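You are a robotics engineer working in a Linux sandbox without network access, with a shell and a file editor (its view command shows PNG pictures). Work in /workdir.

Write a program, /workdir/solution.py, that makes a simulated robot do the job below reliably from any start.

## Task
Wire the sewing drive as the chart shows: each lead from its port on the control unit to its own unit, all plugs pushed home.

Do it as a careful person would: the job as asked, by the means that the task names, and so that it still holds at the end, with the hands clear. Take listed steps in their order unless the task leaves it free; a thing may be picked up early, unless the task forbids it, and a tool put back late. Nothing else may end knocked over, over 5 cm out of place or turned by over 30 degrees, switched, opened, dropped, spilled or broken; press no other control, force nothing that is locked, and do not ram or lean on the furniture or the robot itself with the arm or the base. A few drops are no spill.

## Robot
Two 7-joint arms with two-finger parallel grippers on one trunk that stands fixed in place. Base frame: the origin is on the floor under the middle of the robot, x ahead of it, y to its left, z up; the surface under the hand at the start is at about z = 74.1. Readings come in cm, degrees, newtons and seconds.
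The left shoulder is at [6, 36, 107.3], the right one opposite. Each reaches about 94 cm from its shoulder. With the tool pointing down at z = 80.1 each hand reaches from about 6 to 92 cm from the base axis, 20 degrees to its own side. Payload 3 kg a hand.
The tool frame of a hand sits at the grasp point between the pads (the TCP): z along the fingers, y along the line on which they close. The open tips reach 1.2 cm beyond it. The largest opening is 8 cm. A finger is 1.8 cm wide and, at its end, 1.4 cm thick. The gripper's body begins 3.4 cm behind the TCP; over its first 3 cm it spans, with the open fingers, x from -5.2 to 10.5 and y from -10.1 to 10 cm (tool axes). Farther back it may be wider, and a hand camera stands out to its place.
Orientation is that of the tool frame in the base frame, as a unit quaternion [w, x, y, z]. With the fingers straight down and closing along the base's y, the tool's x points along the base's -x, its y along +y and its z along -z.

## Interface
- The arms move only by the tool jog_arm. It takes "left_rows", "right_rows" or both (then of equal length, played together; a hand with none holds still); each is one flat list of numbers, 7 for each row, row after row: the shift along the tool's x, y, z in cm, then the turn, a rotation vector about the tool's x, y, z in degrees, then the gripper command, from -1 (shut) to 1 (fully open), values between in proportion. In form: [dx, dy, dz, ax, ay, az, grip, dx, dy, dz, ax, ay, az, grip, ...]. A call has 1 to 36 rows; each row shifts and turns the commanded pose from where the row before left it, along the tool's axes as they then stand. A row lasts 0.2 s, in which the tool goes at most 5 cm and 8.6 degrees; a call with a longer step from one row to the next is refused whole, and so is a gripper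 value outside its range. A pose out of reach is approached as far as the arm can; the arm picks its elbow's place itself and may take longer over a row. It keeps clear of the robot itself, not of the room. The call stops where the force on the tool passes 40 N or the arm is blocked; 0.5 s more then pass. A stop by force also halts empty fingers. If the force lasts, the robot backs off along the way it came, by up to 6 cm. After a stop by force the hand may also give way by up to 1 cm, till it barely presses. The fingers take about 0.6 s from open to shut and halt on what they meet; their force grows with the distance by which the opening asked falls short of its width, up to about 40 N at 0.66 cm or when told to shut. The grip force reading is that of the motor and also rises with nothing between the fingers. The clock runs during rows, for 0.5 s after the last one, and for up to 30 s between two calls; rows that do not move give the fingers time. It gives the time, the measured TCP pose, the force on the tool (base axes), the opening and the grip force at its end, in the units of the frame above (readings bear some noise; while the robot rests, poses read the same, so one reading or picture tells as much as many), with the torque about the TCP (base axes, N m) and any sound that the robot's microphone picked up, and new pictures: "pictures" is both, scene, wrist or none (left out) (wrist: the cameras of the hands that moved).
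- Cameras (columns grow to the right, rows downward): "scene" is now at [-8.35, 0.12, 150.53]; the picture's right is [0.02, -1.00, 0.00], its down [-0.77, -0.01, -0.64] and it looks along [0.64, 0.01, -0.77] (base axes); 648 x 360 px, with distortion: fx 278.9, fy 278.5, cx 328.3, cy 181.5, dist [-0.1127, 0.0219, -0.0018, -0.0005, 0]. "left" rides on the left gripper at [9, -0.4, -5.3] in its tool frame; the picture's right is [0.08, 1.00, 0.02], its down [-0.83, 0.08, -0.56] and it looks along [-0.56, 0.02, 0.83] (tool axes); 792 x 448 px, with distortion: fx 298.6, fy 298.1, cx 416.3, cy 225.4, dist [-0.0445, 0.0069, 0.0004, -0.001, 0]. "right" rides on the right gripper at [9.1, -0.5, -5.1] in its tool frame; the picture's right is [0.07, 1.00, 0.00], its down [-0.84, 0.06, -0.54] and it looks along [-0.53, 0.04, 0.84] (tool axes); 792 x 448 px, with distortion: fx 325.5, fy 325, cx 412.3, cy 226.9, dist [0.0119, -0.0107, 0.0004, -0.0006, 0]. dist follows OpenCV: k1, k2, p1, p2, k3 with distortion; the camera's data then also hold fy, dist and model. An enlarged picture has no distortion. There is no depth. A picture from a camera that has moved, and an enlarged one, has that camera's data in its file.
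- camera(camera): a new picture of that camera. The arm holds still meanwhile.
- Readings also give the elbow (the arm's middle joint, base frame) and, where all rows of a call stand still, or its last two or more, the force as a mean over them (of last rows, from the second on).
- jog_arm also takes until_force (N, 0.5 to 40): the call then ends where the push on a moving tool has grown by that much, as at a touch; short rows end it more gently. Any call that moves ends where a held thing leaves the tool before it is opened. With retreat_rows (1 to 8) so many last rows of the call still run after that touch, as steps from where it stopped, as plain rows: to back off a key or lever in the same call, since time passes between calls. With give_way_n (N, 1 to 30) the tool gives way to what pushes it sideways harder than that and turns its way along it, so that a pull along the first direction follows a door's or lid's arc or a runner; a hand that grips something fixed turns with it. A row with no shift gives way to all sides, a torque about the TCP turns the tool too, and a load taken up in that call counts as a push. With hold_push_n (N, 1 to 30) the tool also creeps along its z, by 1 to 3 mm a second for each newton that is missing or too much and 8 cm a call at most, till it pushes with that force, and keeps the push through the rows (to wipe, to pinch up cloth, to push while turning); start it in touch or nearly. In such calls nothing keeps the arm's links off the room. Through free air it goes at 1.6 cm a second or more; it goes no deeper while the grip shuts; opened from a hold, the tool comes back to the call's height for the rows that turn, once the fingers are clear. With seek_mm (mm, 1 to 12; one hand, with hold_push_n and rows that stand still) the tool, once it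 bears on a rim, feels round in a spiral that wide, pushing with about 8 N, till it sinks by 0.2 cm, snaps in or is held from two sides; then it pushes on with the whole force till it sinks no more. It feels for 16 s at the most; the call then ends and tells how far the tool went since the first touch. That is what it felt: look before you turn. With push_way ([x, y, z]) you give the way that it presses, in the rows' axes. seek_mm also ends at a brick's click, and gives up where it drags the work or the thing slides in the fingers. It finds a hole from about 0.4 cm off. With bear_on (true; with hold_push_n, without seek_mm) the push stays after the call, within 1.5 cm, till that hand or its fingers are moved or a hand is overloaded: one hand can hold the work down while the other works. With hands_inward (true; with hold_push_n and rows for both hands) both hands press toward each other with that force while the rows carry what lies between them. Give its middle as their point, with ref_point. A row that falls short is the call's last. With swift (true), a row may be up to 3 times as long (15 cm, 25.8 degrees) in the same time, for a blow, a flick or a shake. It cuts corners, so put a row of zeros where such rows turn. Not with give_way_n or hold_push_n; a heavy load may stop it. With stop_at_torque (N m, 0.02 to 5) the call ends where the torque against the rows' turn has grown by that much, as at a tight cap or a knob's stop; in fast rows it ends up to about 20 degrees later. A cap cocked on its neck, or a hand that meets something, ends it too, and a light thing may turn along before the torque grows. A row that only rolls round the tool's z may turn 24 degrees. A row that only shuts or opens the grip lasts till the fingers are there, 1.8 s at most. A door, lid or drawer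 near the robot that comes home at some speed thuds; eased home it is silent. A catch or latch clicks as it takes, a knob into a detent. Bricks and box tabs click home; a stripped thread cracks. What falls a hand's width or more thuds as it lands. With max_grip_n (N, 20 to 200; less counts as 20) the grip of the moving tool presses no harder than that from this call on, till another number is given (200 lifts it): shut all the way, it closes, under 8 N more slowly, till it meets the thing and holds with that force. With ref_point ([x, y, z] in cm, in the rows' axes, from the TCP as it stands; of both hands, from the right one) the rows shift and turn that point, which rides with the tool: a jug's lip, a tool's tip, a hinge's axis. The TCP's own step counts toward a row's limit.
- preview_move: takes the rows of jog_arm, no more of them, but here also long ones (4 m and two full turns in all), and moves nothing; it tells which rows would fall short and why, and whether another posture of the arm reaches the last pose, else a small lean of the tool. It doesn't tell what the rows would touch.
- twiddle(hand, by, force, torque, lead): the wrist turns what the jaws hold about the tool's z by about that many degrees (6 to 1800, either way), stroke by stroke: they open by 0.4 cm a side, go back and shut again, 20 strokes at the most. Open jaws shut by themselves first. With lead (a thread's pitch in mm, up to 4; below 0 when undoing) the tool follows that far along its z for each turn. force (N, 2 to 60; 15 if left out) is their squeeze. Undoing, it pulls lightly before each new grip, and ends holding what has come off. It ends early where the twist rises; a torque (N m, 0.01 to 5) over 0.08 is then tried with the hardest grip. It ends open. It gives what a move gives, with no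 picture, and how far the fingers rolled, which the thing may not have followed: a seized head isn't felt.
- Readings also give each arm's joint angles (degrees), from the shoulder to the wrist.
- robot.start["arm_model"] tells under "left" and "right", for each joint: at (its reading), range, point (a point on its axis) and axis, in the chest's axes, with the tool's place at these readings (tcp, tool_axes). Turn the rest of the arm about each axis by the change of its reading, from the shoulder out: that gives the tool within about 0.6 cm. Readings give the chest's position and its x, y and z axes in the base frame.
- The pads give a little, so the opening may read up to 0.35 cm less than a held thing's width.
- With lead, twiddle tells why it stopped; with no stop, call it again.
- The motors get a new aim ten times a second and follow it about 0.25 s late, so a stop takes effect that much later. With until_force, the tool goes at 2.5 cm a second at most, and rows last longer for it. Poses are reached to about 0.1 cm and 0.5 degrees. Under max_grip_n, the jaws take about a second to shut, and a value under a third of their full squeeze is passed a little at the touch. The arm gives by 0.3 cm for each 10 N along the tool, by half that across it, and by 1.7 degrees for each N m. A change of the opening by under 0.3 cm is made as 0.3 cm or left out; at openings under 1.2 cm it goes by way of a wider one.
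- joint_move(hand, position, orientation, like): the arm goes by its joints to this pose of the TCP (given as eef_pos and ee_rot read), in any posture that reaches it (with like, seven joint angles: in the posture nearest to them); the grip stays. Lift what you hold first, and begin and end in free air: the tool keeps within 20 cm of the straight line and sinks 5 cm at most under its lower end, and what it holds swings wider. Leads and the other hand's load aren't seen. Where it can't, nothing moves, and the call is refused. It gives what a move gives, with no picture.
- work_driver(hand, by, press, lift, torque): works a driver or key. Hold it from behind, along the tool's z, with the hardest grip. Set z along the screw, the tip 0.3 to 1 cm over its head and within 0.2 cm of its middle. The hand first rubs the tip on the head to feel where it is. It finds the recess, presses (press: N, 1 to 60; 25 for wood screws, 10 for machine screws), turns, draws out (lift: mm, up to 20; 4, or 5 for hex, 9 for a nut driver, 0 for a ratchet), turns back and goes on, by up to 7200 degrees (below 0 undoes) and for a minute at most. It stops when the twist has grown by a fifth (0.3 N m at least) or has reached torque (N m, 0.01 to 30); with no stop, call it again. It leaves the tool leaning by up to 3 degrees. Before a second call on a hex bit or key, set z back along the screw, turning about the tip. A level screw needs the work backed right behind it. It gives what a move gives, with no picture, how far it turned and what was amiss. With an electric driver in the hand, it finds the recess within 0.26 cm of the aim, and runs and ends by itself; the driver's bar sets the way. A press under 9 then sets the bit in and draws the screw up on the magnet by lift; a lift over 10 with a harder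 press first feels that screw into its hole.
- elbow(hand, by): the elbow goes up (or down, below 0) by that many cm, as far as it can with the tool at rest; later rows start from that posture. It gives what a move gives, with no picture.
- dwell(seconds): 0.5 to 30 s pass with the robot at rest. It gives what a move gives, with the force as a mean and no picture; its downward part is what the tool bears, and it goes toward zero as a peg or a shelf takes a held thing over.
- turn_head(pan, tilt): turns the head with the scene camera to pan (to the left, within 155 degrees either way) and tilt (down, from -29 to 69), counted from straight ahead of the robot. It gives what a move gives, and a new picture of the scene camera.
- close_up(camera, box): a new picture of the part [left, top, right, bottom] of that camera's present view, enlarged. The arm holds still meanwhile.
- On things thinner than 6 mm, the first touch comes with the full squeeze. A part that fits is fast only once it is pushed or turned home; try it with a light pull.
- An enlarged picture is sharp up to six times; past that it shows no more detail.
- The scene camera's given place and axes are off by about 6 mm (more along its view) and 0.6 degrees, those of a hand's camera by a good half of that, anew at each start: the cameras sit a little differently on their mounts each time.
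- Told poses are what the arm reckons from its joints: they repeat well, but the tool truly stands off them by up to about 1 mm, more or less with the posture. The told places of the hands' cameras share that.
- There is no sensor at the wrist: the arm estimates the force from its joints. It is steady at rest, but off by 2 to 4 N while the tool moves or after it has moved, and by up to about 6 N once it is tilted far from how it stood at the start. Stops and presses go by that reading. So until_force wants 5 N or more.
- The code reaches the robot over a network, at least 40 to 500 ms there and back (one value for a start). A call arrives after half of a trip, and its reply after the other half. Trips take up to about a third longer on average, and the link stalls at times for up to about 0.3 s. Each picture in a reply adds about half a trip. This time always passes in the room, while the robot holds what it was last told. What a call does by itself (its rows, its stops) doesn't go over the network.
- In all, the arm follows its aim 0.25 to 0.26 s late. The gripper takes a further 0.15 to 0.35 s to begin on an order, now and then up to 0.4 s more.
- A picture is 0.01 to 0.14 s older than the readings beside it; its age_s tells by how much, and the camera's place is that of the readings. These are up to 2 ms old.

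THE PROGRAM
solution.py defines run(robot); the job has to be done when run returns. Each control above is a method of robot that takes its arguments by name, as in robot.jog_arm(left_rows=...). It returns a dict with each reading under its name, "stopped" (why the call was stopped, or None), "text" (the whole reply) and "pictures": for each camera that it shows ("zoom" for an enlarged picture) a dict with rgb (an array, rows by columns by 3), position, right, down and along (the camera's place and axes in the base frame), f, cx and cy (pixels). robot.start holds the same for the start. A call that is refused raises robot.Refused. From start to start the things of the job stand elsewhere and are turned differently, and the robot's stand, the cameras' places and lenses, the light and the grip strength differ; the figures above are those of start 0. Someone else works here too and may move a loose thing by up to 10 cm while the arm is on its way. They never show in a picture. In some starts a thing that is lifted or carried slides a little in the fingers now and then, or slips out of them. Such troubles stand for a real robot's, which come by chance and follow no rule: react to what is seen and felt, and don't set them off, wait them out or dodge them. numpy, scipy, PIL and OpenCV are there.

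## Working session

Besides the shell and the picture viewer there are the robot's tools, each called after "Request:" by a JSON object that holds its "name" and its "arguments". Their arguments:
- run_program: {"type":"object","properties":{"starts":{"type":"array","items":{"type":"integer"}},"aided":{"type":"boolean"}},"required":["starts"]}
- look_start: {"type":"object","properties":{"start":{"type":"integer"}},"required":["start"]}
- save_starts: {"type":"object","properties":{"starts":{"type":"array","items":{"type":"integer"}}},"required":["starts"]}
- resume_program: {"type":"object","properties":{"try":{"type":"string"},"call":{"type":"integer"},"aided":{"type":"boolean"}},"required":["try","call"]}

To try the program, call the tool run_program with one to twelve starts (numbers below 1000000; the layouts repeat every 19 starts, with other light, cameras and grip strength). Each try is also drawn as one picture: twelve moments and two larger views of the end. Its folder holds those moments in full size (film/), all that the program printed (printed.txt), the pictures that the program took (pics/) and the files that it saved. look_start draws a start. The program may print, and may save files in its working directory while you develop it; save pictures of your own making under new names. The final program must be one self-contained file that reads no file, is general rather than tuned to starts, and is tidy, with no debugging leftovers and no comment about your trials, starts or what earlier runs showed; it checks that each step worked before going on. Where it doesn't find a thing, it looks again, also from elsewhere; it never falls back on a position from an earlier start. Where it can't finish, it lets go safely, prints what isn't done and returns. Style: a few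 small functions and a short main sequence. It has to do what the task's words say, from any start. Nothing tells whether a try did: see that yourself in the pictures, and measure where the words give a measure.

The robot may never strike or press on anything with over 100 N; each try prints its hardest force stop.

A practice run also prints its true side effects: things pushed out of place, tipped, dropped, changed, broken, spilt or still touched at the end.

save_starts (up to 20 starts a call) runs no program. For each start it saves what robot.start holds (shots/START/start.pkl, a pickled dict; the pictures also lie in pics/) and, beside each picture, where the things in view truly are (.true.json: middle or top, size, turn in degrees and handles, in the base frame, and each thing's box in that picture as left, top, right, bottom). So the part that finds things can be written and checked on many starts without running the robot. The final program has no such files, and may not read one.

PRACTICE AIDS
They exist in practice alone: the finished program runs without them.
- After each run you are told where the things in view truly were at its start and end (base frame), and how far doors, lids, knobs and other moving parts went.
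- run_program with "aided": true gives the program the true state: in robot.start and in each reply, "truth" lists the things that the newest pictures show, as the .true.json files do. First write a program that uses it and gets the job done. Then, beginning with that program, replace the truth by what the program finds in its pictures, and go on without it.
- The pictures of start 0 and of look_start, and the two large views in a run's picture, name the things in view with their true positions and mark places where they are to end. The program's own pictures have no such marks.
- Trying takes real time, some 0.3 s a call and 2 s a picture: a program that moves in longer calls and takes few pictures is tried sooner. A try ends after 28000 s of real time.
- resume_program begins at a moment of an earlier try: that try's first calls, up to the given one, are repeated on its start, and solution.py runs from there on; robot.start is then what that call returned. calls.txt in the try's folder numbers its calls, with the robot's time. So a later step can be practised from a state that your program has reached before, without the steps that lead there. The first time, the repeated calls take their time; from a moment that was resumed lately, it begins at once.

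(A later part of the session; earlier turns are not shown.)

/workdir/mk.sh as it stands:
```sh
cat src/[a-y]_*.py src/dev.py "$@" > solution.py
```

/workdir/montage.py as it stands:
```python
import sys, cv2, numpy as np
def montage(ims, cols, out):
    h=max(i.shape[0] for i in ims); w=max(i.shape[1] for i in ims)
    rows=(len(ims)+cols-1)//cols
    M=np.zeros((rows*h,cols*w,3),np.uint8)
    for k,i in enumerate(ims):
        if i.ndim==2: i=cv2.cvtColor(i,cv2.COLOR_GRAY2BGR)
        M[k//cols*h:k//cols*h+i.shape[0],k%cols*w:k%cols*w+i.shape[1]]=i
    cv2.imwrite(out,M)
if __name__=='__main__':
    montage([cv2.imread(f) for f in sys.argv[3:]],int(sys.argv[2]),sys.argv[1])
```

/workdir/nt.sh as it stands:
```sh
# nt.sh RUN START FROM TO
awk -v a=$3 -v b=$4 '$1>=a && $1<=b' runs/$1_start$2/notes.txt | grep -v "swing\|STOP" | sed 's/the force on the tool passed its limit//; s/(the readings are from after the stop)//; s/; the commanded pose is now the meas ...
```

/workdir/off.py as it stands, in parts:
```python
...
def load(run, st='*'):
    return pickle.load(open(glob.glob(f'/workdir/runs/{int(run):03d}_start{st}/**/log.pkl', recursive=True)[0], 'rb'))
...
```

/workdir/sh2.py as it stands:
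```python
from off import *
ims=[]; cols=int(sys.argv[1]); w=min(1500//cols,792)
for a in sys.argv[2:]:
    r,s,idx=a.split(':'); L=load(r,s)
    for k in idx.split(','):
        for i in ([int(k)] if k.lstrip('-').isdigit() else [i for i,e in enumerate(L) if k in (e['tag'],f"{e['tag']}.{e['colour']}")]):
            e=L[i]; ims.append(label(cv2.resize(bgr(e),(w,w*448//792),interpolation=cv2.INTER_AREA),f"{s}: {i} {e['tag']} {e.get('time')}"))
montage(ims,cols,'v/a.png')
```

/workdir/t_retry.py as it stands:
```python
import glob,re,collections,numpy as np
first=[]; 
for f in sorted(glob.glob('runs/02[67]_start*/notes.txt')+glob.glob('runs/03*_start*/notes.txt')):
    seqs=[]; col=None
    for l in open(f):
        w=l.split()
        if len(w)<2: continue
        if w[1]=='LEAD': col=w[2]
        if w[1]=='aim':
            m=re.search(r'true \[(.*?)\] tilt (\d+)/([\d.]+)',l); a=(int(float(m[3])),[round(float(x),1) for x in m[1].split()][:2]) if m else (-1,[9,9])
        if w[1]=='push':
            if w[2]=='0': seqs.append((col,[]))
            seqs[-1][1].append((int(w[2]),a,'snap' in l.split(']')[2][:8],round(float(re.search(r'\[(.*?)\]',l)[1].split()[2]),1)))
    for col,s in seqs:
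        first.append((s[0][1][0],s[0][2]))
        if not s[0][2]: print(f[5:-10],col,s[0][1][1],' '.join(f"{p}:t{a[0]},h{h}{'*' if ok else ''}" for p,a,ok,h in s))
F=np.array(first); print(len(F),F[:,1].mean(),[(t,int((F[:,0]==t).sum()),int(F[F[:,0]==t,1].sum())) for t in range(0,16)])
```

```bash
cd /workdir && echo "def joints(*a): pass" >> off.py; (python -W ignore t_hang3.py white & python -W ignore t_hang3.py col; wait)
```

```text
col 48 [[0.21, 0.59, 1.21], [0.33, 1.42, 4.74]] 3.5 s
[[  0.2   6.4   1.2  58.  153.   64. ]]
white 40 [[0.16, 0.64, 0.0], [0.27, 1.49, 0.0]] 4.8 s
[]
```

```bash
cd /workdir && ./mk.sh && timeout 300 python -W ignore mock.py 0.2 3 && rm -rf src_033 && cp -r src src_033
```

```text
0 9 0 ['Not done: the drive or its chart was not found, so no lead is plugged in.'] 
1 1251 18 [] 
2 1284 18 [] 
never called: ['shows_cord_on_port', 'gaps_in', 'blobs', 'lying_plugs', 'upright_bars', 'read_chart', 'on_chart', 'save_log', 'save_log']
```

Request:
{"name": "run_program", "arguments": {"starts": [58,63,52,44,85,73,79,81,83,80,72,74], "aided": true}}

```text
start 58: the program ran to its end; ended at 1493 s after 711 calls; force stops 0; side effects: none; picture: runs/033_start58/film.png
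truly, at the start (base frame, cm): red lead middle [71.3, -41.0, 74.7]; red plug middle [63.3, -34.2, 75.0], turned 49.0 degrees; red plug middle [66.1, -29.2, 75.0], turned 26.0 degrees; green lead middle [54.3, 4.3, 74.7]; green plug middle [54.5, -8.1, 75.0], turned -4.0 degrees; green plug middle [59.3, -5.8, 75.0], turned 10.0 degrees; yellow lead middle [58.0, 27.4, 74.7]; yellow plug middle [56.1, 15.4, 75.0], turned 6.0 degrees; yellow plug middle [64.7, 16.3, 75.0], turned 20.0 degrees; blue lead middle [81.9, 12.7, 78.0]; blue plug middle [73.8, 3.7, 75.0], turned -10.0 degrees; blue plug middle [84.4, 3.3, 75.0], turned 15.0 degrees; white lead middle [51.5, -39.4, 74.7]; white plug middle [50.0, -26.8, 75.0], turned 0.0 degrees; white plug middle [55.7, -28.9, 75.0], turned -9.0 degrees
truly, at the end (base frame, cm): red lead middle [79.5, 8.4, 83.3]; red plug middle [69.8, -0.4, 80.5], turned 97.0 degrees; red plug middle [76.6, 20.7, 80.0], turned 87.0 degrees; green lead middle [76.2, 0.7, 80.8]; green plug middle [69.6, -4.1, 80.3], turned -91.0 degrees; green plug middle [76.4, 9.7, 79.3], turned -91.0 degrees; yellow lead middle [79.0, -2.8, 82.5]; yellow plug middle [69.6, -7.7, 80.3], turned -90.0 degrees; yellow plug middle [79.6, -7.9, 81.2], turned -90.0 degrees; blue lead middle [77.4, -17.1, 79.1]; blue plug middle [69.6, -11.4, 80.3], turned 90.0 degrees; blue plug middle [76.0, -26.3, 78.4], turned 89.0 degrees; white lead middle [74.1, -25.7, 82.3]; white plug middle [69.6, -15.1, 80.4], turned 81.0 degrees; white plug middle [76.2, -37.8, 79.0], turned 30.0 degrees

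start 63: the program ran to its end; ended at 2430 s after 1243 calls; force stops 0; side effects: drive white lead b is still touched; picture: runs/033_start63/film.png
truly, at the start (base frame, cm): red lead middle [50.2, -51.0, 74.0]; red plug middle [46.9, -38.6, 74.4], turned 1.0 degrees; red plug middle [51.7, -40.0, 74.4], turned 25.0 degrees; green lead middle [37.2, -9.6, 74.0]; green plug middle [37.1, -19.7, 74.4], turned 32.0 degrees; green plug middle [41.4, -22.6, 74.4], turned 25.0 degrees; yellow lead middle [36.9, 21.9, 74.0]; yellow plug middle [35.5, 10.0, 74.4], turned -2.0 degrees; yellow plug middle [41.0, 10.0, 74.4], turned 17.0 degrees; blue lead middle [44.1, 18.5, 74.2]; blue plug middle [49.5, 4.5, 74.4], turned 12.0 degrees; blue plug middle [52.4, 14.6, 74.4], turned 19.0 degrees; white lead middle [44.1, -41.0, 74.0]; white plug middle [37.7, -32.9, 74.4], turned 63.0 degrees; white plug middle [45.6, -30.8, 74.4], turned 69.0 degrees; wiring chart middle [81.6, 10.1, 86.1], turned -78.0 degrees
truly, at the end (base frame, cm): red lead middle [59.6, 3.2, 82.8]; red plug middle [59.0, 14.8, 80.0], turned 82.0 degrees; red plug middle [53.1, -5.5, 80.6], turned 25.0 degrees; green lead middle [56.2, -4.0, 83.2]; green plug middle [53.2, -9.6, 80.4], turned -89.0 degrees; green plug middle [59.1, 3.9, 79.3], turned -90.0 degrees; yellow lead middle [60.9, -9.8, 80.7]; yellow plug middle [62.5, -13.6, 81.4], turned -89.0 degrees; yellow plug middle [53.2, -13.7, 80.4], turned -89.0 degrees; blue lead middle [63.5, -23.1, 83.2]; blue plug middle [53.3, -17.9, 80.3], turned -90.0 degrees; blue plug middle [59.6, -32.2, 78.2], turned -89.0 degrees; white lead middle [44.1, -43.8, 109.7]; white plug middle [43.8, -45.7, 89.5], turned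 121.0 degrees; white plug middle [44.0, -37.6, 123.2], turned 70.0 degrees
Setback: the fingers missed the hanging white plug.
Setback: the fingers missed the hanging white plug.
Setback: the fingers missed the hanging white plug.
Setback: the fingers missed the hanging white plug.
Setback: the fingers missed the hanging white plug.
Setback: the fingers missed the hanging white plug.
Setback: the fingers missed the hanging white plug.
Setback: the fingers missed the hanging white plug.
Setback: the right hand did not get there.
time up

start 52: the program ran to its end; ended at 1340 s after 703 calls; force stops 0; side effects: none; picture: runs/033_start52/film.png
truly, at the start (base frame, cm): red lead middle [37.9, -46.3, 74.7]; red plug middle [47.8, -36.6, 75.1], turned -59.0 degrees; red plug middle [47.3, -43.5, 75.1], turned -65.0 degrees; green lead middle [40.9, -8.8, 74.7]; green plug middle [39.0, -21.6, 75.1], turned -6.0 degrees; green plug middle [43.8, -19.5, 75.1], turned -10.0 degrees; yellow lead middle [39.8, 17.1, 74.7]; yellow plug middle [37.4, 6.6, 75.1], turned 8.0 degrees; yellow plug middle [39.7, 4.1, 75.1], turned -2.0 degrees; blue lead middle [55.0, 19.9, 74.8]; blue plug middle [45.8, 10.5, 75.1], turned -31.0 degrees; blue plug middle [54.7, 7.6, 75.2], turned -22.0 degrees; white lead middle [28.1, -46.5, 74.6]; white plug middle [33.5, -35.1, 75.1], turned -31.0 degrees; white plug middle [35.9, -38.5, 75.1], turned -31.0 degrees; wiring chart middle [83.0, 11.5, 87.6], turned -100.0 degrees
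truly, at the end (base frame, cm): red lead middle [59.8, -2.3, 82.7]; red plug middle [59.1, 10.8, 80.3], turned 80.0 degrees; red plug middle [50.8, -9.3, 80.8], turned 29.0 degrees; green lead middle [54.8, -6.4, 82.6]; green plug middle [50.3, -13.1, 80.6], turned -95.0 degrees; green plug middle [58.1, -0.1, 79.7], turned -96.0 degrees; yellow lead middle [59.6, -12.8, 83.3]; yellow plug middle [50.0, -17.0, 80.6], turned -95.0 degrees; yellow plug middle [59.6, -17.9, 81.6], turned -95.0 degrees; blue lead middle [58.8, -27.5, 84.0]; blue plug middle [49.6, -20.8, 80.6], turned -96.0 degrees; blue plug middle [54.6, -36.0, 78.7], turned -95.0 degrees; white lead middle [54.0, -34.7, 82.1]; white plug middle [49.2, -24.6, 80.8], turned 146.0 degrees; white plug middle [53.5, -47.5, 79.3], turned 74.0 degrees

start 44: the program ran to its end; ended at 2712 s after 1262 calls; force stops 0; side effects: none; picture: runs/033_start44/film.png
truly, at the start (base frame, cm): red lead middle [50.2, -51.0, 74.0]; red plug middle [46.9, -38.6, 74.4], turned 0.0 degrees; red plug middle [51.7, -40.0, 74.4], turned 25.0 degrees; green lead middle [37.2, -9.7, 74.0]; green plug middle [37.1, -19.7, 74.4], turned 32.0 degrees; green plug middle [41.4, -22.7, 74.4], turned 25.0 degrees; yellow lead middle [36.9, 21.9, 74.0]; yellow plug middle [35.5, 10.0, 74.4], turned -2.0 degrees; yellow plug middle [41.0, 10.0, 74.4], turned 17.0 degrees; blue lead middle [44.1, 18.5, 74.2]; blue plug middle [49.5, 4.5, 74.4], turned 12.0 degrees; blue plug middle [52.4, 14.6, 74.4], turned 19.0 degrees; white lead middle [44.1, -41.0, 74.0]; white plug middle [37.7, -32.9, 74.4], turned 63.0 degrees; white plug middle [45.6, -30.8, 74.4], turned 69.0 degrees; wiring chart middle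 [81.6, 10.1, 86.1], turned -78.0 degrees
truly, at the end (base frame, cm): red lead middle [59.0, 3.6, 82.7]; red plug middle [59.0, 14.8, 80.0], turned 78.0 degrees; red plug middle [53.2, -5.5, 80.5], turned 44.0 degrees; green lead middle [59.8, -4.8, 80.7]; green plug middle [53.2, -9.6, 80.4], turned -90.0 degrees; green plug middle [59.1, 3.8, 79.3], turned -90.0 degrees; yellow lead middle [60.6, -10.7, 81.0]; yellow plug middle [62.5, -13.6, 81.4], turned -89.0 degrees; yellow plug middle [53.2, -13.8, 80.4], turned -89.0 degrees; blue lead middle [63.5, -23.1, 83.3]; blue plug middle [53.3, -17.9, 80.3], turned -90.0 degrees; blue plug middle [59.5, -32.2, 78.2], turned -88.0 degrees; white lead middle [57.6, -35.0, 81.0]; white plug middle [53.3, -22.0, 80.5], turned 171.0 degrees; white plug middle [59.4, -43.7, 78.9], turned -166.0 degrees
Setback: the fingers missed the hanging white plug.
Setback: the fingers missed the hanging white plug.
Setback: the white plug does not go in.
Setback: the right hand did not get there.
Setback: the white plug does not go in.
Setback: the hanging white plug is not to be seen.
Setback: the hanging white plug is not to be seen.
Setback: the fingers missed the hanging white plug.

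start 85: the program ran to its end; ended at 1309 s after 787 calls; force stops 0; side effects: none; picture: runs/033_start85/film.png
truly, at the start (base frame, cm): red lead middle [57.9, -44.2, 74.4]; red plug middle [64.6, -32.5, 74.7], turned -46.0 degrees; red plug middle [68.2, -40.3, 74.7], turned -59.0 degrees; green lead middle [58.1, -9.9, 74.4]; green plug middle [53.2, -20.5, 74.7], turned -21.0 degrees; green plug middle [57.7, -22.2, 74.7], turned -21.0 degrees; yellow lead middle [60.6, 17.0, 74.5]; yellow plug middle [54.8, 4.9, 74.7], turned -18.0 degrees; yellow plug middle [59.2, 7.3, 74.8], turned -39.0 degrees; blue lead middle [65.4, 10.5, 74.4]; blue plug middle [62.0, -1.1, 74.7], turned -5.0 degrees; blue plug middle [66.8, -1.5, 74.7], turned -5.0 degrees; white lead middle [47.9, -49.5, 74.5]; white plug middle [53.3, -40.0, 74.7], turned -10.0 degrees; white plug middle [50.8, -38.1, 74.7], turned -20.0 degrees
truly, at the end (base frame, cm): red lead middle [76.7, -4.2, 84.0]; red plug middle [78.4, 9.1, 79.6], turned 91.0 degrees; red plug middle [69.6, -11.3, 80.1], turned 17.0 degrees; green lead middle [75.8, -10.8, 80.4]; green plug middle [69.1, -14.9, 79.9], turned -95.0 degrees; green plug middle [77.2, -1.9, 79.0], turned -97.0 degrees; yellow lead middle [78.7, -14.4, 82.6]; yellow plug middle [68.7, -18.5, 79.9], turned -96.0 degrees; yellow plug middle [78.5, -19.7, 80.9], turned -96.0 degrees; blue lead middle [71.0, -27.7, 81.6]; blue plug middle [73.1, -37.6, 78.1], turned -96.0 degrees; blue plug middle [68.3, -22.1, 80.0], turned -96.0 degrees; white lead middle [75.4, -35.9, 81.4]; white plug middle [72.1, -49.1, 78.7], turned 110.0 degrees; white plug middle [67.9, -25.9, 80.3], turned 125.0 degrees
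Setback: the white plug does not go in.

start 73: the program ran to its end; ended at 1256 s after 719 calls; force stops 0; side effects: none; picture: runs/033_start73/film.png
truly, at the start (base frame, cm): red lead middle [51.6, -40.1, 74.3]; red plug middle [47.8, -28.3, 74.6], turned 27.0 degrees; red plug middle [52.3, -29.0, 74.6], turned 16.0 degrees; green lead middle [41.2, 3.3, 74.3]; green plug middle [42.5, -5.4, 74.6], turned 18.0 degrees; green plug middle [45.4, -7.2, 74.6], turned 4.0 degrees; yellow lead middle [35.1, 26.1, 74.3]; yellow plug middle [35.2, 15.8, 74.6], turned 20.0 degrees; yellow plug middle [39.4, 13.6, 74.6], turned 17.0 degrees; blue lead middle [51.0, 21.0, 74.3]; blue plug middle [44.2, 14.4, 74.6], turned 2.0 degrees; blue plug middle [49.9, 6.6, 74.6], turned -12.0 degrees; white lead middle [47.2, -35.7, 74.5]; white plug middle [40.4, -27.0, 74.6], turned 22.0 degrees; white plug middle [45.2, -23.0, 74.6], turned 14.0 degrees; wiring chart middle [86.5, 22.3, 87.2], turned -80.0 degrees
truly, at the end (base frame, cm): red lead middle [61.6, 8.3, 83.1]; red plug middle [53.2, -1.6, 80.0], turned 87.0 degrees; red plug middle [57.5, 20.2, 79.6], turned 103.0 degrees; green lead middle [59.8, -0.4, 80.6]; green plug middle [53.5, -5.2, 79.9], turned -84.0 degrees; green plug middle [58.6, 9.3, 78.9], turned -84.0 degrees; yellow lead middle [61.7, -5.2, 80.8]; yellow plug middle [63.8, -7.8, 80.8], turned -84.0 degrees; yellow plug middle [53.9, -8.8, 79.9], turned -84.0 degrees; blue lead middle [64.6, -16.3, 83.1]; blue plug middle [54.2, -12.5, 79.9], turned -84.0 degrees; blue plug middle [62.4, -26.5, 78.0], turned -83.0 degrees; white lead middle [59.9, -26.5, 81.1]; white plug middle [54.8, -16.1, 80.1], turned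 87.0 degrees; white plug middle [63.8, -37.9, 78.7], turned 38.0 degrees

start 79: the program ran to its end; ended at 1400 s after 691 calls; force stops 0; side effects: none; picture: runs/033_start79/film.png
truly, at the start (base frame, cm): red lead middle [50.6, -38.4, 74.1]; red plug middle [54.3, -26.9, 74.5], turned -30.0 degrees; red plug middle [58.5, -29.3, 74.5], turned -29.0 degrees; green lead middle [49.0, 1.3, 74.1]; green plug middle [47.6, -8.8, 74.5], turned 22.0 degrees; green plug middle [54.5, -11.7, 74.5], turned 19.0 degrees; yellow lead middle [50.7, 18.1, 74.1]; yellow plug middle [47.4, 6.1, 74.5], turned 1.0 degrees; yellow plug middle [52.4, 6.2, 74.5], turned -4.0 degrees; blue lead middle [59.2, 17.8, 74.1]; blue plug middle [57.1, 3.9, 74.5], turned -1.0 degrees; blue plug middle [67.3, 9.4, 74.5], turned 3.0 degrees; white lead middle [41.3, -45.0, 74.1]; white plug middle [43.0, -33.0, 74.5], turned -46.0 degrees; white plug middle [50.8, -36.7, 74.5], turned -27.0 degrees
truly, at the end (base frame, cm): red lead middle [72.7, 3.1, 83.3]; red plug middle [62.5, -4.9, 80.1], turned 78.0 degrees; red plug middle [70.6, 15.3, 79.6], turned 93.0 degrees; green lead middle [69.0, -4.2, 80.6]; green plug middle [62.1, -8.8, 80.0], turned -95.0 degrees; green plug middle [69.7, 4.4, 79.0], turned -96.0 degrees; yellow lead middle [70.2, -9.1, 80.4]; yellow plug middle [71.5, -13.3, 80.9], turned -94.0 degrees; yellow plug middle [61.9, -12.5, 80.0], turned -95.0 degrees; blue lead middle [71.2, -22.3, 83.2]; blue plug middle [61.5, -16.4, 79.9], turned -95.0 degrees; blue plug middle [66.7, -31.5, 78.0], turned -95.0 degrees; white lead middle [63.7, -31.7, 80.3]; white plug middle [61.2, -20.1, 80.1], turned 77.0 degrees; white plug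 middle [65.8, -43.0, 78.7], turned 40.0 degrees

start 81: the program ran to its end; ended at 49 s after 30 calls; force stops 0; side effects: none; picture: runs/033_start81/film.png
truly, at the start (base frame, cm): red lead middle [46.8, -25.5, 74.5]; red plug middle [47.2, -11.8, 74.9], turned -9.0 degrees; red plug middle [54.7, -17.3, 74.9], turned -14.0 degrees; green lead middle [39.0, 13.1, 74.5]; green plug middle [35.6, 3.6, 74.9], turned -28.0 degrees; green plug middle [39.9, 1.3, 74.9], turned -29.0 degrees; yellow lead middle [34.6, 37.2, 74.5]; yellow plug middle [31.1, 25.8, 74.9], turned -10.0 degrees; yellow plug middle [36.2, 24.8, 74.9], turned 12.0 degrees; blue lead middle [44.4, 35.0, 74.5]; blue plug middle [44.6, 21.9, 74.9], turned 2.0 degrees; blue plug middle [47.8, 24.4, 74.9], turned -1.0 degrees; white lead middle [37.3, -23.9, 74.5]; white plug middle [33.7, -13.4, 74.9], turned 1.0 degrees; white plug middle [37.7, -11.1, 74.9], turned 5.0 degrees; wiring chart middle [78.1, 40.5, 88.4], turned -96.0 degrees
truly, at the end (base frame, cm): red lead middle [46.8, -25.5, 74.5]; red plug middle [47.2, -11.8, 74.9], turned -9.0 degrees; red plug middle [54.7, -17.3, 74.9], turned -14.0 degrees; green lead middle [39.0, 13.1, 74.5]; green plug middle [35.6, 3.6, 74.9], turned -28.0 degrees; green plug middle [39.9, 1.3, 74.9], turned -29.0 degrees; yellow lead middle [34.6, 37.2, 74.5]; yellow plug middle [31.1, 25.8, 74.9], turned -10.0 degrees; yellow plug middle [36.2, 24.8, 74.9], turned 12.0 degrees; blue lead middle [44.4, 35.0, 74.5]; blue plug middle [44.6, 21.9, 74.9], turned 2.0 degrees; blue plug middle [47.8, 24.4, 74.9], turned -1.0 degrees; white lead middle [37.3, -23.9, 74.5]; white plug middle [33.7, -13.4, 74.9],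 turned 1.0 degrees; white plug middle [37.7, -11.1, 74.9], turned 5.0 degrees
Not done: the drive or its chart was not found, so no lead is plugged in.

start 83: the program ran to its end; ended at 1327 s after 728 calls; force stops 1, the hardest at 40 N; side effects: none; picture: runs/033_start83/film.png
truly, at the start (base frame, cm): red lead middle [43.0, -40.7, 75.3]; red plug middle [49.7, -30.2, 75.6], turned -56.0 degrees; red plug middle [51.5, -34.4, 75.6], turned -35.0 degrees; green lead middle [42.5, -4.2, 75.2]; green plug middle [44.5, -5.7, 75.6], turned 12.0 degrees; green plug middle [48.3, -15.2, 75.6], turned -6.0 degrees; yellow lead middle [44.3, 22.5, 75.3]; yellow plug middle [39.9, 10.1, 75.6], turned -12.0 degrees; yellow plug middle [44.8, 11.9, 75.6], turned -19.0 degrees; blue lead middle [48.2, 18.1, 75.2]; blue plug middle [42.4, 7.9, 75.6], turned -3.0 degrees; blue plug middle [51.7, 5.2, 75.6], turned 10.0 degrees; white lead middle [43.1, -32.1, 75.2]; white plug middle [42.0, -20.6, 75.6], turned -12.0 degrees; white plug middle [43.9, -20.6, 75.6], turned 12.0 degrees; wiring chart middle [84.6, 19.8, 87.4], turned -96.0 degrees
truly, at the end (base frame, cm): red lead middle [62.6, 5.4, 83.4]; red plug middle [64.1, 16.2, 80.4], turned 77.0 degrees; red plug middle [56.1, -4.6, 81.0], turned 40.0 degrees; green lead middle [56.2, -3.0, 81.4]; green plug middle [55.9, -8.2, 80.7], turned -93.0 degrees; green plug middle [63.4, 5.2, 79.8], turned -94.0 degrees; yellow lead middle [63.8, -7.9, 81.3]; yellow plug middle [65.6, -12.5, 81.7], turned -93.0 degrees; yellow plug middle [55.6, -11.8, 80.8], turned -93.0 degrees; blue lead middle [65.2, -21.2, 83.9]; blue plug middle [55.4, -15.4, 80.7], turned -93.0 degrees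; blue plug middle [61.1, -30.7, 78.9], turned -94.0 degrees; white lead middle [63.5, -29.4, 85.3]; white plug middle [60.6, -42.2, 79.6], turned 76.0 degrees; white plug middle [55.1, -19.0, 80.9], turned 95.0 degrees; wiring chart middle [84.6, 19.8, 87.4], turned -96.0 degrees

start 80: the program ran to its end; ended at 1363 s after 674 calls; force stops 0; side effects: none; picture: runs/033_start80/film.png
truly, at the start (base frame, cm): red lead middle [51.7, -33.3, 73.4]; red plug middle [53.2, -21.3, 73.8], turned -19.0 degrees; red plug middle [57.8, -22.9, 73.8], turned -19.0 degrees; green lead middle [49.2, -0.1, 73.4]; green plug middle [40.2, -7.1, 73.8], turned -42.0 degrees; green plug middle [41.9, -10.8, 73.8], turned -41.0 degrees; yellow lead middle [47.9, 28.5, 73.5]; yellow plug middle [52.5, 17.8, 73.8], turned 37.0 degrees; yellow plug middle [46.2, 16.8, 73.8], turned -10.0 degrees; blue lead middle [59.3, 26.7, 73.4]; blue plug middle [56.2, 13.3, 73.8], turned -13.0 degrees; blue plug middle [63.2, 16.5, 73.8], turned -3.0 degrees; white lead middle [50.0, -40.7, 73.5]; white plug middle [41.8, -32.6, 73.8], turned 40.0 degrees; white plug middle [46.1, -28.8, 73.8], turned 43.0 degrees; wiring chart middle [97.0, 21.4, 85.6], turned -104.0 degrees
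truly, at the end (base frame, cm): red lead middle [68.6, 11.9, 82.1]; red plug middle [69.5, 23.4, 79.2], turned 76.0 degrees; red plug middle [61.0, 3.7, 79.7], turned 37.0 degrees; green lead middle [64.1, 5.1, 82.3]; green plug middle [60.6, -0.2, 79.5], turned -96.0 degrees; green plug middle [68.3, 12.5, 78.5], turned -96.0 degrees; yellow lead middle [69.8, 0.1, 82.5]; yellow plug middle [60.2, -4.2, 79.5], turned -96.0 degrees; yellow plug middle [69.6, -5.2, 80.5], turned -96.0 degrees; blue lead middle [69.3, -14.6, 82.6]; blue plug middle [59.8, -8.2, 79.5], turned -96.0 degrees; blue plug middle [64.3, -23.3, 77.5], turned -96.0 degrees; white lead middle [61.5, -23.7, 80.0]; white plug middle [59.3, -12.1, 79.7], turned 77.0 degrees; white plug middle [63.0, -34.7, 78.1], turned 33.0 degrees

start 72: the program ran to its end; ended at 1284 s after 747 calls; force stops 0; side effects: none; picture: runs/033_start72/film.png
truly, at the start (base frame, cm): red lead middle [44.0, -41.7, 74.9]; red plug middle [48.8, -29.8, 75.1], turned -14.0 degrees; red plug middle [51.0, -34.9, 75.1], turned 8.0 degrees; green lead middle [42.5, 0.3, 74.6]; green plug middle [43.3, -11.4, 75.1], turned 13.0 degrees; green plug middle [47.8, -11.4, 75.1], turned 23.0 degrees; yellow lead middle [36.0, 26.4, 74.6]; yellow plug middle [37.5, 13.5, 75.1], turned 24.0 degrees; yellow plug middle [41.4, 16.4, 75.1], turned 1.0 degrees; blue lead middle [51.2, 27.7, 74.6]; blue plug middle [46.9, 15.8, 75.1], turned 0.0 degrees; blue plug middle [54.7, 15.5, 75.1], turned 0.0 degrees; white lead middle [43.2, -36.3, 74.8]; white plug middle [38.4, -25.0, 75.1], turned 2.0 degrees; white plug middle [43.5, -24.7, 75.1], turned 41.0 degrees; wiring chart middle [88.2,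 20.6, 87.9], turned -98.0 degrees
truly, at the end (base frame, cm): red lead middle [60.7, 12.0, 83.5]; red plug middle [60.1, 23.6, 80.7], turned 83.0 degrees; red plug middle [54.3, 3.4, 81.2], turned 27.0 degrees; green lead middle [57.4, 4.8, 83.9]; green plug middle [54.3, -0.8, 81.0], turned -90.0 degrees; green plug middle [60.2, 12.6, 80.0], turned -89.0 degrees; yellow lead middle [62.0, -0.9, 81.3]; yellow plug middle [63.6, -4.8, 82.1], turned -90.0 degrees; yellow plug middle [54.3, -4.9, 81.0], turned -90.0 degrees; blue lead middle [64.5, -13.9, 84.4]; blue plug middle [54.4, -9.1, 81.0], turned -90.0 degrees; blue plug middle [60.7, -23.3, 79.2], turned -89.0 degrees; white lead middle [57.6, -23.9, 81.5]; white plug middle [54.3, -13.3, 81.3], turned 60.0 degrees; white plug middle [60.4, -34.9, 79.7], turned 84.0 degrees

start 74: the program ran to its end; ended at 1588 s after 917 calls; force stops 0; side effects: none; picture: runs/033_start74/film.png
truly, at the start (base frame, cm): red lead middle [49.7, -29.1, 74.8]; red plug middle [43.3, -19.9, 75.3], turned 22.0 degrees; red plug middle [48.5, -16.2, 75.3], turned -4.0 degrees; green lead middle [41.3, -1.0, 74.8]; green plug middle [36.5, -12.5, 75.3], turned -23.0 degrees; green plug middle [40.7, -12.8, 75.3], turned 0.0 degrees; yellow lead middle [35.2, 31.5, 74.8]; yellow plug middle [33.9, 16.7, 75.3], turned 7.0 degrees; yellow plug middle [42.4, 23.7, 75.3], turned 4.0 degrees; blue lead middle [42.1, 33.2, 75.1]; blue plug middle [44.2, 21.1, 75.3], turned -10.0 degrees; blue plug middle [51.8, 25.2, 75.3], turned 41.0 degrees; white lead middle [30.8, -31.4, 74.1]; white plug middle [34.6, -21.8, 75.2], turned -53.0 degrees; white plug middle [38.5, -21.1, 75.2], turned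 -33.0 degrees; wiring chart middle [82.0, 36.0, 86.8], turned -84.0 degrees
truly, at the end (base frame, cm): red lead middle [61.4, 18.3, 82.5]; red plug middle [52.3, 9.4, 81.4], turned 116.0 degrees; red plug middle [58.8, 29.5, 80.8], turned 92.0 degrees; green lead middle [56.1, 10.9, 83.3]; green plug middle [52.3, 5.3, 81.2], turned -92.0 degrees; green plug middle [58.6, 18.5, 80.1], turned -90.0 degrees; yellow lead middle [55.2, -2.5, 83.0]; yellow plug middle [52.2, 1.1, 81.2], turned -91.0 degrees; yellow plug middle [61.5, 1.0, 82.2], turned -91.0 degrees; blue lead middle [62.1, -8.0, 84.4]; blue plug middle [52.1, -3.1, 81.2], turned -91.0 degrees; blue plug middle [58.0, -17.5, 79.0], turned -91.0 degrees; white lead middle [57.5, -16.1, 82.4]; white plug middle [52.1, -7.1, 81.6], turned 128.0 degrees; white plug middle [57.7, -29.0, 79.8], turned 102.0 degrees; wiring chart middle [82.0, 36.0, 86.8], turned -84.0 degrees
Setback: stopped in row 7 (left hand): the held thing left the tool; the commanded pose is now the measured one.
Setback: stopped in row 17 (left hand): the held thing left the tool; the commanded pose is now the measured one.
Setback: the white plug does not go in.
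```

```bash
cd /workdir; cat runs/033_start81/notes.txt | cut -c1-120; python - <<'E'
from off import *
L=load(33,81); print([(i,e['tag']) for i,e in enumerate(L)])
E
sh nt.sh 033 63 0 2600 125 | grep -v "joints\|survey\|socket\| far " | awk '/LEAD/{p=($3=="white")} p' | head -42
```

```text
  10.0 socket 0.47 [ 1.4  -0.16  0.5 ] -1.1
  10.0 socket 0.66 [ 0.13  0.32 -0.2 ] -0.0
  10.0 socket 0.86 [ 0.13 -0.42 -0.21] -0.0
  25.3 socket 0.45 [ 1.33 -0.18  0.46] -1.3
  25.3 socket 0.64 [ 0.11  0.3  -0.22] 0.0
  25.3 socket 0.81 [ 0.15 -0.38 -0.21] 0.0
  42.3 socket 0.43 [ 1.48 -0.18  0.46] -1.2
  42.3 socket 0.63 [ 0.08  0.33 -0.15] -0.0
  42.3 socket 0.82 [ 0.11 -0.38 -0.16] -0.0
  48.6 real 54 cpu 4
[(0, 'calibrate'), (1, 'calibrate'), (2, 'run'), (3, 'run'), (4, 'read_chart'), (5, 'calibrate'), (6, 'calibrate'), (7, 'run'), (8, 'run'), (9, 'read_chart'), (10, 'calibrate'), (11, 'calibrate'), (12, 'run'), (13, 'run'), (14, 'read_chart')]
1086.9 LEAD white
1086.9 choice [ 38. -32.1 74.43] 0.69 cost 0.05 2.6 -0.0 #184 true [ 0.03 0. -0.22] tilt 90/90 yaw 1
1086.9 choice [ 45.16 -30.54 74.43] 0.64 cost 0.11 2.6 -0.0 #184 true [ 0.04 -0.04 -0.26] tilt 92/90 yaw 1
1102.4 choice [ 45.03 -30.45 74.43] 0.64 cost 0.28 2.6 0.0 #186 true [ 0.07 -0.05 -0.12] tilt 88/90 yaw 2
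1102.4 choice [ 38.45 -32.27 74.43] 0.41 cost 0.04 2.6 -0.1 #186 true [ 0.13 -0.04 -0.69] tilt 97/90 yaw -0
1113.6 down 0.05 2.6202427559316996 [ 0. -0. -1.]
1115.4 picked 1.4
1164.6 near [0.54 0.54 0.52 0.53 0.54] [-32. -12. 14.] #190 true [ 0.03 -0.01 0.03] tilt 18/19 yaw -54
1212.9 near [0.57 0.57 0.58 0.57 0.57] [ 99. -11. -16.] #196 true [-0.08 -0.09 0.04] tilt 20/19 yaw 50
1222.7 before #200 true [-0.08 -0.09 0.04] tilt 20/19 yaw 50 -9 18 17
1233.0 held 0.43 1.4 [0.04 0.04 0.03] [-0. 1. 10.] #202 true [ 0.21 -0.01 0.08] tilt 23/22 yaw -25
1284.8 near [0.52 0.52 0.52 0.53 0.52] [-55. -18. 25.] #206 true [ 0.02 -0.08 -0.15] tilt 31/32 yaw 71
1329.7 near [0.53 0.53 0.52 0.54 0.53] [-36. 23. 23.] #212 true [-0.11 -0.16 -0.1 ] tilt 32/32 yaw -7
1340.1 before #216 true [2.41 0.23 0.77] tilt 32/32 yaw -10 7 -31 -6
1344.3 SETBACK the fingers missed the hanging white plug [] 
1388.4 near [0.57 0.57 0.57 0.57 0.58] [-53. -19. 26.] #220 true [-0.03 -0.02 -0.16] tilt 32/32 yaw 69
1431.6 near [0.55 0.55 0.54 0.56 0.55] [-41. 21. 24.] #226 true [-0.1 -0.16 -0.02] tilt 32/32 yaw -2
1475.9 near [0.55 0.55 0.54 0.55 0.54] [107. -6. -31.] #232 true [-0.08 0.03 -0.18] tilt 31/32 yaw 30
1486.1 before #236 true [-1.69 -2.01 0.53] tilt 31/30 yaw 28 5 -31 -4
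1490.1 SETBACK the fingers missed the hanging white plug [] 
1531.6 near [0.51 0.51 0.51 0.5 0.5 ] [166. -3. -33.] #240 true [ 0.04 0.04 -0.12] tilt 33/32 yaw 31
1574.8 near [0.51 0.51 0.51 0.52 0.51] [-67. 8. 30.] #246 true [-0.02 -0.19 -0.07] tilt 31/32 yaw 24
1584.7 before #250 true [2.09 1.81 0.82] tilt 31/30 yaw 22 5 -31 -5
1588.6 SETBACK the fingers missed the hanging white plug [] 
1635.7 LEAD white
1635.7 choice [46.23 4.52 74.43] 0.56 cost 0.68 2.6 -0.9 #257 true [-0.08 -0.09 -0.07] tilt 91/89 yaw -1
1635.7 choice [43.25 24.2 74.43] 0.54 cost 0.0 2.6 -0.0 #257 true [ 0.03 -0.04 0.1 ] tilt 91/90 yaw -1
1651.3 choice [43.19 24.22 74.52] 0.65 cost 0.0 2.6 0.0 #259 true [0.08 0.1 0.11] tilt 87/90 yaw 3
1661.3 down 0.1 2.6202427559316996 [ 0. -0. -1.]
1663.3 picked 1.37
1707.5 near [0.6 0.6 0.59 0.61 0.6 ] [-34. 6. 31.] #263 true [-0.11 -0.12 -0.13] tilt 32/32 yaw 27
1754.6 near [0.55 0.57 0.55 0.55 0.57] [-75. 17. 28.] #269 true [-0.03 -0.22 -0.05] tilt 32/32 yaw 7
1765.7 before #273 true [1.3 1.03 0.22] tilt 32/32 yaw 6 -9 -31 9
1769.7 SETBACK the fingers missed the hanging white plug [] 
1811.0 near [0.59 0.59 0.58 0.6 0.59] [-21. 15. 32.] #277 true [ 0.02 -0.06 -0.1 ] tilt 35/35 yaw 11
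1856.3 near [0.56 0.56 0.56 0.56 0.56] [102. -17. -31.] #283 true [-0.13 0.1 -0.11] tilt 35/35 yaw 8
1867.7 before #287 true [-1.24 -1.06 0.25] tilt 35/34 yaw 8 -10 -34 11
1871.6 SETBACK the fingers missed the hanging white plug [] 
1914.0 near [0.58 0.58 0.58 0.57 0.58] [-36. 6. 33.] #291 true [ 0.01 -0.11 -0.12] tilt 33/35 yaw 25
1960.8 near [0.55 0.55 0.55 0.55 0.56] [-58. 27. 22.] #297 true [-0.05 -0.23 -0.01] tilt 35/35 yaw -13
1972.2 before #301 true [1.33 0.63 0.08] tilt 35/35 yaw -12 -11 -34 11
1976.0 SETBACK the fingers missed the hanging white plug [] 
```

```bash
cd /workdir && sh nt.sh 033 63 2380 2600 260 | tail -4; echo; sh nt.sh 033 44 0 2800 118 | grep  "LEAD\|before\|SETB\|aim\|push" | awk '/LEAD/{p=($3=="white")} p'; grep -A1 "did not get" runs/033_start44/notes.txt | cut -c1-420;  sed -i "s/glob.glob('runs\/02\[67\]_start\*\/notes.txt')+glob.glob('runs\/03\*_start\*\/notes.txt')/glob.glob('runs\/'+__import__('sys').argv[1]+'_start*\/notes.txt')/" t_retry.py; python t_retry.py 033
```

```text
2421.0 UNLIKE [-118. 57. 135. 128. -37. 98. -37.] [-79. 26. 86. 126. -23. 97. -7.] [-126. 50. 138. 127. -31. 95. 1.]
2429.1 SETBACK the right hand did not get there ['take_hanging_plug:877', 'present_plug:858', 'hang:777', 'glide:304', 'move:259', 'move:196'] ['right hand : row 3 (row 3: joint 3, 7 at its end (1 is at the shoulder); short by 1.0 cm and 0.0 degrees)', "right 
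2429.1 joints [0, -30, 0, 160, 0, 50, 1] [-159, 33, 164, 122, -9, 89, 119]
2429.1 real 4462 cpu 271

1190.1 LEAD white
1332.1 before #202 true [-0. 0.09 0.09] tilt 20/19 yaw -45 -9 18 17
1458.6 before #218 true [ 1.61 -0.56 0.89] tilt 29/28 yaw 30 5 -29 -5
1463.1 SETBACK the fingers missed the hanging white plug [] 
1567.9 before #232 true [ 1.76 -0.39 1.05] tilt 30/27 yaw 31 5 -29 -4
1572.6 SETBACK the fingers missed the hanging white plug [] 
1677.9 before #246 true [ 1.41 -0.44 0.82] tilt 29/29 yaw 29 5 -29 -4
1707.2 aim #254 true [-0.27 0.05 -0.14] tilt 0/11 yaw 7
1725.5 push 0 [-0.23 -0.5 0.8 ] [1.4, -0.9, 6.1] None None
1731.2 aim #256 true [-0.18 -0.02 0.06] tilt 8/28 yaw 7
1750.5 push 8 [-0.03 -0.23 -1.09] [-0.8, 1.8, 2.2] None it sank and bears again
1756.3 aim #258 true [-0.54 0.04 0.72] tilt 1/54 yaw 5
1769.8 push -4 [ 0.13 -0.07 1.34] [0.6, 3.0, 1.9] None None
1771.8 SETBACK the white plug does not go in [] 
1848.7 before #267 true [-0.06 0.04 0.11] tilt 16/16 yaw 71 10 -13 -10
1875.7 aim #275 true [-0.05 0.16 0.05] tilt 5/2 yaw 31
1889.2 push 0 [-0.05 0.16 2.35] [-4.8, 8.3, 3.1] None None
1895.7 aim #277 true [-0.12 -0.01 -0.04] tilt 8/1 yaw 31
1909.5 push 8 [0. 0.05 0.34] [-5.7, 4.0, 14.6] None None
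1913.5 SETBACK the right hand did not get there ['plug_in:966', 'push_home:946', 'move:259', 'move:196'] ['right hand 
1933.9 aim #285 true [-0.02 0.01 -0. ] tilt 5/2 yaw 30
1947.6 push 0 [-0.02 0.02 2.3 ] [-2.0, 3.1, -0.5] None None
1953.8 aim #287 true [-0.12 0.06 0.06] tilt 8/2 yaw 29
1961.7 push 8 [ 0.15 -0. -0.13] [-1.2, 3.3, 2.9] snap it sank and bears again
1989.0 aim #294 true [-0.03 -0.07 0.14] tilt 0/22 yaw -23
2007.3 push 0 [0.2 0.48 0.53] [-5.2, -0.6, 6.2] None None
2013.0 aim #296 true [-0.14 -0.09 0.16] tilt 4/35 yaw -22
2031.6 push 4 [ 0.24 -0.44 0.37] [3.4, 1.6, 5.4] None None
2037.4 aim #298 true [-0.25 -0.06 0.62] tilt 4/32 yaw -23
2056.3 push -4 [-0.42 -0.51 0.11] [6.0, -2.7, 3.5] None None
2058.2 SETBACK the white plug does not go in [] 
2141.7 SETBACK the hanging white plug is not to be seen ['take_hanging_plug:877', 'present_plug:860'] 
2191.3 SETBACK the hanging white plug is not to be seen ['take_hanging_plug:877', 'present_plug:860'] 
2305.0 before #322 true [-0.28 -1.58 1.57] tilt 41/38 yaw 60 -6 -41 14
2309.5 SETBACK the fingers missed the hanging white plug [] 
2359.9 LEAD white
2496.2 before #345 true [-0.02 0.6 -0.34] tilt 38/40 yaw 65 -10 -38 18
2571.1 before #355 true [ 0.4 0.15 -0.09] tilt 14/14 yaw -43 -5 14 5
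2602.3 aim #363 true [0.11 0.08 0.12] tilt 0/3 yaw -76
2607.6 push 0 [-0.05 -0.09 -0.09] [-0.3, 4.8, 0.3] snap it sank and bears again
2632.6 aim #370 true [ 0.16 -0.02 0.15] tilt 0/3 yaw 81
2637.9 push 0 [-0.09 -0.02 -0.09] [-1.0, -0.6, -1.5] snap it sank and bears again
1913.5 SETBACK the right hand did not get there ['plug_in:966', 'push_home:946', 'move:259', 'move:196'] ['right hand out of reach, approached as far as the arm can: row 1 (row 1: joint 6 at its end (1 is at the shoulder); short by 0.1 cm and 4.0 degrees)', "right joints allow a turn about the tool's z of: [140.0, -210.0]"]
1913.5    joints [-10, 68, 76, 106, -80, 53, 25] [-31, 32, 21, 146, 1, -33, -19]
033_start44 blue [-0.2, 0.1] 0:t4,h0.3 4:t1,h-0.1*
033_start44 white [-0.3, 0.1] 0:t11,h0.8 8:t28,h-1.1 -4:t54,h1.3
033_start44 white [-0.1, 0.2] 0:t2,h2.4 8:t1,h0.3
033_start44 white [-0.0, 0.0] 0:t2,h2.3 8:t2,h-0.1*
033_start44 white [-0.0, -0.1] 0:t22,h0.5 4:t35,h0.4 -4:t32,h0.1
033_start52 blue [-0.1, -0.0] 0:t2,h0.1 4:t2,h-0.2*
033_start72 white [-0.3, 0.1] 0:t2,h0.2 4:t1,h-0.2*
033_start74 white [-0.0, -0.1] 0:t2,h0.2 4:t5,h0.4 -4:t7,h0.4
033_start83 green [0.1, 0.0] 0:t1,h0.2 4:t5,h0.1*
033_start83 white [-0.2, 0.1] 0:t3,h-0.0 4:t2,h-0.1*
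033_start85 white [0.0, 0.1] 0:t2,h0.3 4:t6,h0.2 -4:t5,h0.2
033_start85 white [-0.0, -0.0] 0:t1,h0.2 4:t4,h0.1*
116 0.896551724137931 [(0, 11, 11), (1, 50, 48), (2, 30, 24), (3, 18, 17), (4, 4, 3), (5, 1, 1), (6, 0, 0), (7, 0, 0), (8, 0, 0), (9, 0, 0), (10, 0, 0), (11, 1, 0), (12, 0, 0), (13, 0, 0), (14, 0, 0), (15, 0, 0)]
```

```bash
cd /workdir && python sh2.py 2 33:81:4,14; cat t_chart.py | head -20
```

```text
from off import *
F=pickle.load(open('frames.pkl','rb'))
class R: pass
def test(e,st):
    rgb(e); rig=R(); rig.robot=R(); rig.robot.start={'pictures':{'scene':e['pic']}}; rig.close_up=lambda *a:e['pic']
    D=R(); D.frame=F[st][0]
    try: return ''.join(c[0] for c in read_chart(rig,D))
    except Setback: return 'FAIL'
print([test(load(r,s)[2],s) for r,s in ((22,9),(23,3),(22,3),(23,5),(22,0),(22,13),(22,17),(22,4))])
print([(i,e['cam'],e['tag']) for i,e in enumerate(survey_log(0))])
for st in range(19):
    print(st,[test(e,st) for e in survey_log(st) if e['cam']=='scene'],end='; ')
```

View /workdir/v/a.png

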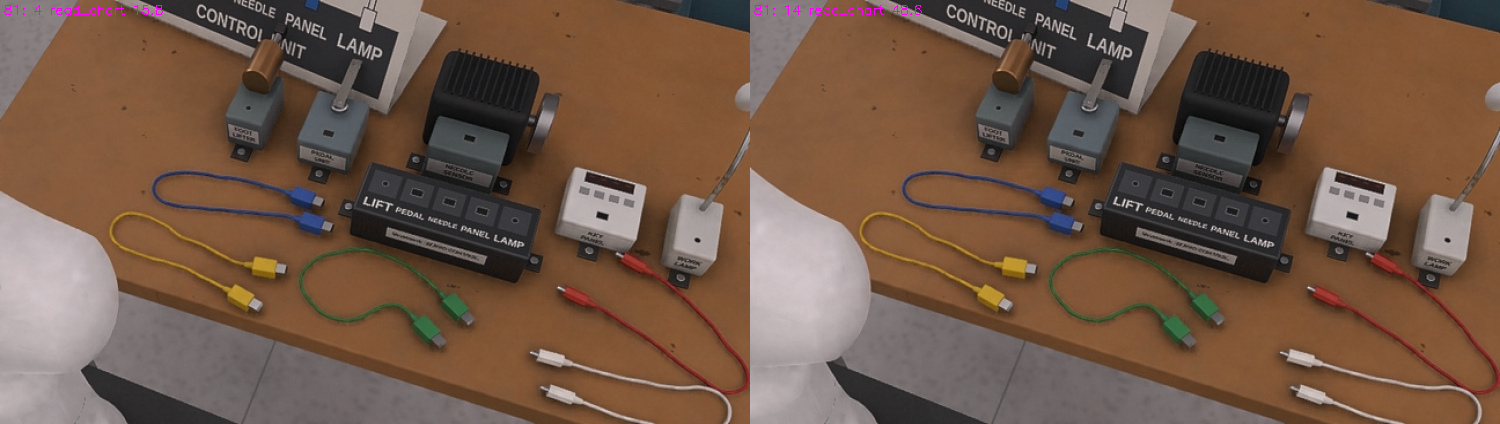

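Request:
{"name": "save_starts", "arguments": {"starts": [81,901,902,903,904,905,906,907,908,909,910,911,912,913,914,915,916,917,918,919]}}

```text
shots/81: start.pkl, pics/000_scene.true.json, pics/000_right.true.json, pics/000_left.true.json
shots/901: start.pkl, pics/000_scene.true.json, pics/000_right.true.json, pics/000_left.true.json
shots/902: start.pkl, pics/000_scene.true.json, pics/000_right.true.json, pics/000_left.true.json
shots/903: start.pkl, pics/000_scene.true.json, pics/000_right.true.json, pics/000_left.true.json
shots/904: start.pkl, pics/000_scene.true.json, pics/000_right.true.json, pics/000_left.true.json
shots/905: start.pkl, pics/000_scene.true.json, pics/000_right.true.json, pics/000_left.true.json
shots/906: start.pkl, pics/000_scene.true.json, pics/000_right.true.json, pics/000_left.true.json
shots/907: start.pkl, pics/000_scene.true.json, pics/000_right.true.json, pics/000_left.true.json
shots/908: start.pkl, pics/000_scene.true.json, pics/000_right.true.json, pics/000_left.true.json
shots/909: start.pkl, pics/000_scene.true.json, pics/000_right.true.json, pics/000_left.true.json
shots/910: start.pkl, pics/000_scene.true.json, pics/000_right.true.json, pics/000_left.true.json
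shots/911: start.pkl, pics/000_scene.true.json, pics/000_right.true.json, pics/000_left.true.json
shots/912: start.pkl, pics/000_scene.true.json, pics/000_right.true.json, pics/000_left.true.json
shots/913: start.pkl, pics/000_scene.true.json, pics/000_right.true.json, pics/000_left.true.json
shots/914: start.pkl, pics/000_scene.true.json, pics/000_right.true.json, pics/000_left.true.json
shots/915: start.pkl, pics/000_scene.true.json, pics/000_right.true.json, pics/000_left.true.json
shots/916: start.pkl, pics/000_scene.true.json, pics/000_right.true.json, pics/000_left.true.json
shots/917: start.pkl, pics/000_scene.true.json, pics/000_right.true.json, pics/000_left.true.json
shots/918: start.pkl, pics/000_scene.true.json, pics/000_right.true.json, pics/000_left.true.json
shots/919: start.pkl, pics/000_scene.true.json, pics/000_right.true.json, pics/000_left.true.json
```

```bash
cd /workdir && python - <<'E'
import pickle,glob,numpy as np
A=[]
for d in sorted(glob.glob('shots/*'),key=lambda s:int(s[6:])):
    S=pickle.load(open(d+'/start.pkl','rb')); k=[k for k in S if 'head' in k][0]
    print(d[6:],S[k],end='; '); A.append(np.r_[S['left_eef_pos'],S['right_eef_pos'],S['left_ee_rot'],S['right_ee_rot'],S['left_grip_width'],S['chest position']])
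print(); print(np.min(A,0)); print(np.max(A,0))
E
```

```text
0 [0.9, 50.3]; 1 [-2.5, 47.4]; 2 [7.6, 54.1]; 3 [-13.2, 50.3]; 4 [-6.8, 51.3]; 5 [3.0, 54.4]; 6 [-13.5, 56.5]; 7 [-11.3, 53.3]; 8 [-3.2, 51.4]; 9 [-10.4, 46.1]; 10 [-0.8, 49.8]; 11 [-12.6, 49.4]; 12 [0.9, 48.6]; 13 [8.3, 54.9]; 14 [-11.9, 55.3]; 15 [-6.7, 54.7]; 16 [-0.9, 53.2]; 17 [-3.8, 55.7]; 18 [3.5, 54.0]; 19 [-4.5, 49.1]; 81 [22.3, 67.7]; 901 [13.8, 42.7]; 902 [-12.0, 46.4]; 903 [1.5, 50.0]; 904 [-4.7, 47.4]; 905 [-6.1, 50.2]; 906 [1.3, 52.3]; 907 [-13.4, 54.5]; 908 [-6.2, 54.8]; 909 [-1.2, 53.2]; 910 [-9.0, 58.1]; 911 [1.8, 54.3]; 912 [-7.1, 51.3]; 913 [-2.6, 46.1]; 914 [-2.6, 53.6]; 915 [-5.7, 51.4]; 916 [-0.6, 51.4]; 917 [5.4, 54.6]; 918 [-8.1, 54.4]; 919 [-2.9, 52.3]; 
[ 4.0590e+01 -1.2800e+00  9.9260e+01  4.4390e+01 -4.7540e+01  9.9140e+01
 -1.0000e-03 -2.0000e-03  1.0000e+00 -1.0000e-03 -1.0000e-03 -1.0000e-03
  1.0000e+00 -1.0000e-03  7.9900e+00 -2.0000e-02 -2.0000e-02  1.0729e+02]
[ 6.8630e+01  3.7730e+01  1.1006e+02  6.5890e+01 -7.2500e+00  1.1094e+02
  2.0000e-03  2.0000e-03  1.0000e+00  2.0000e-03  1.0000e-03  3.0000e-03
  1.0000e+00  2.0000e-03  8.0200e+00  2.0000e-02  2.0000e-02  1.0732e+02]
```

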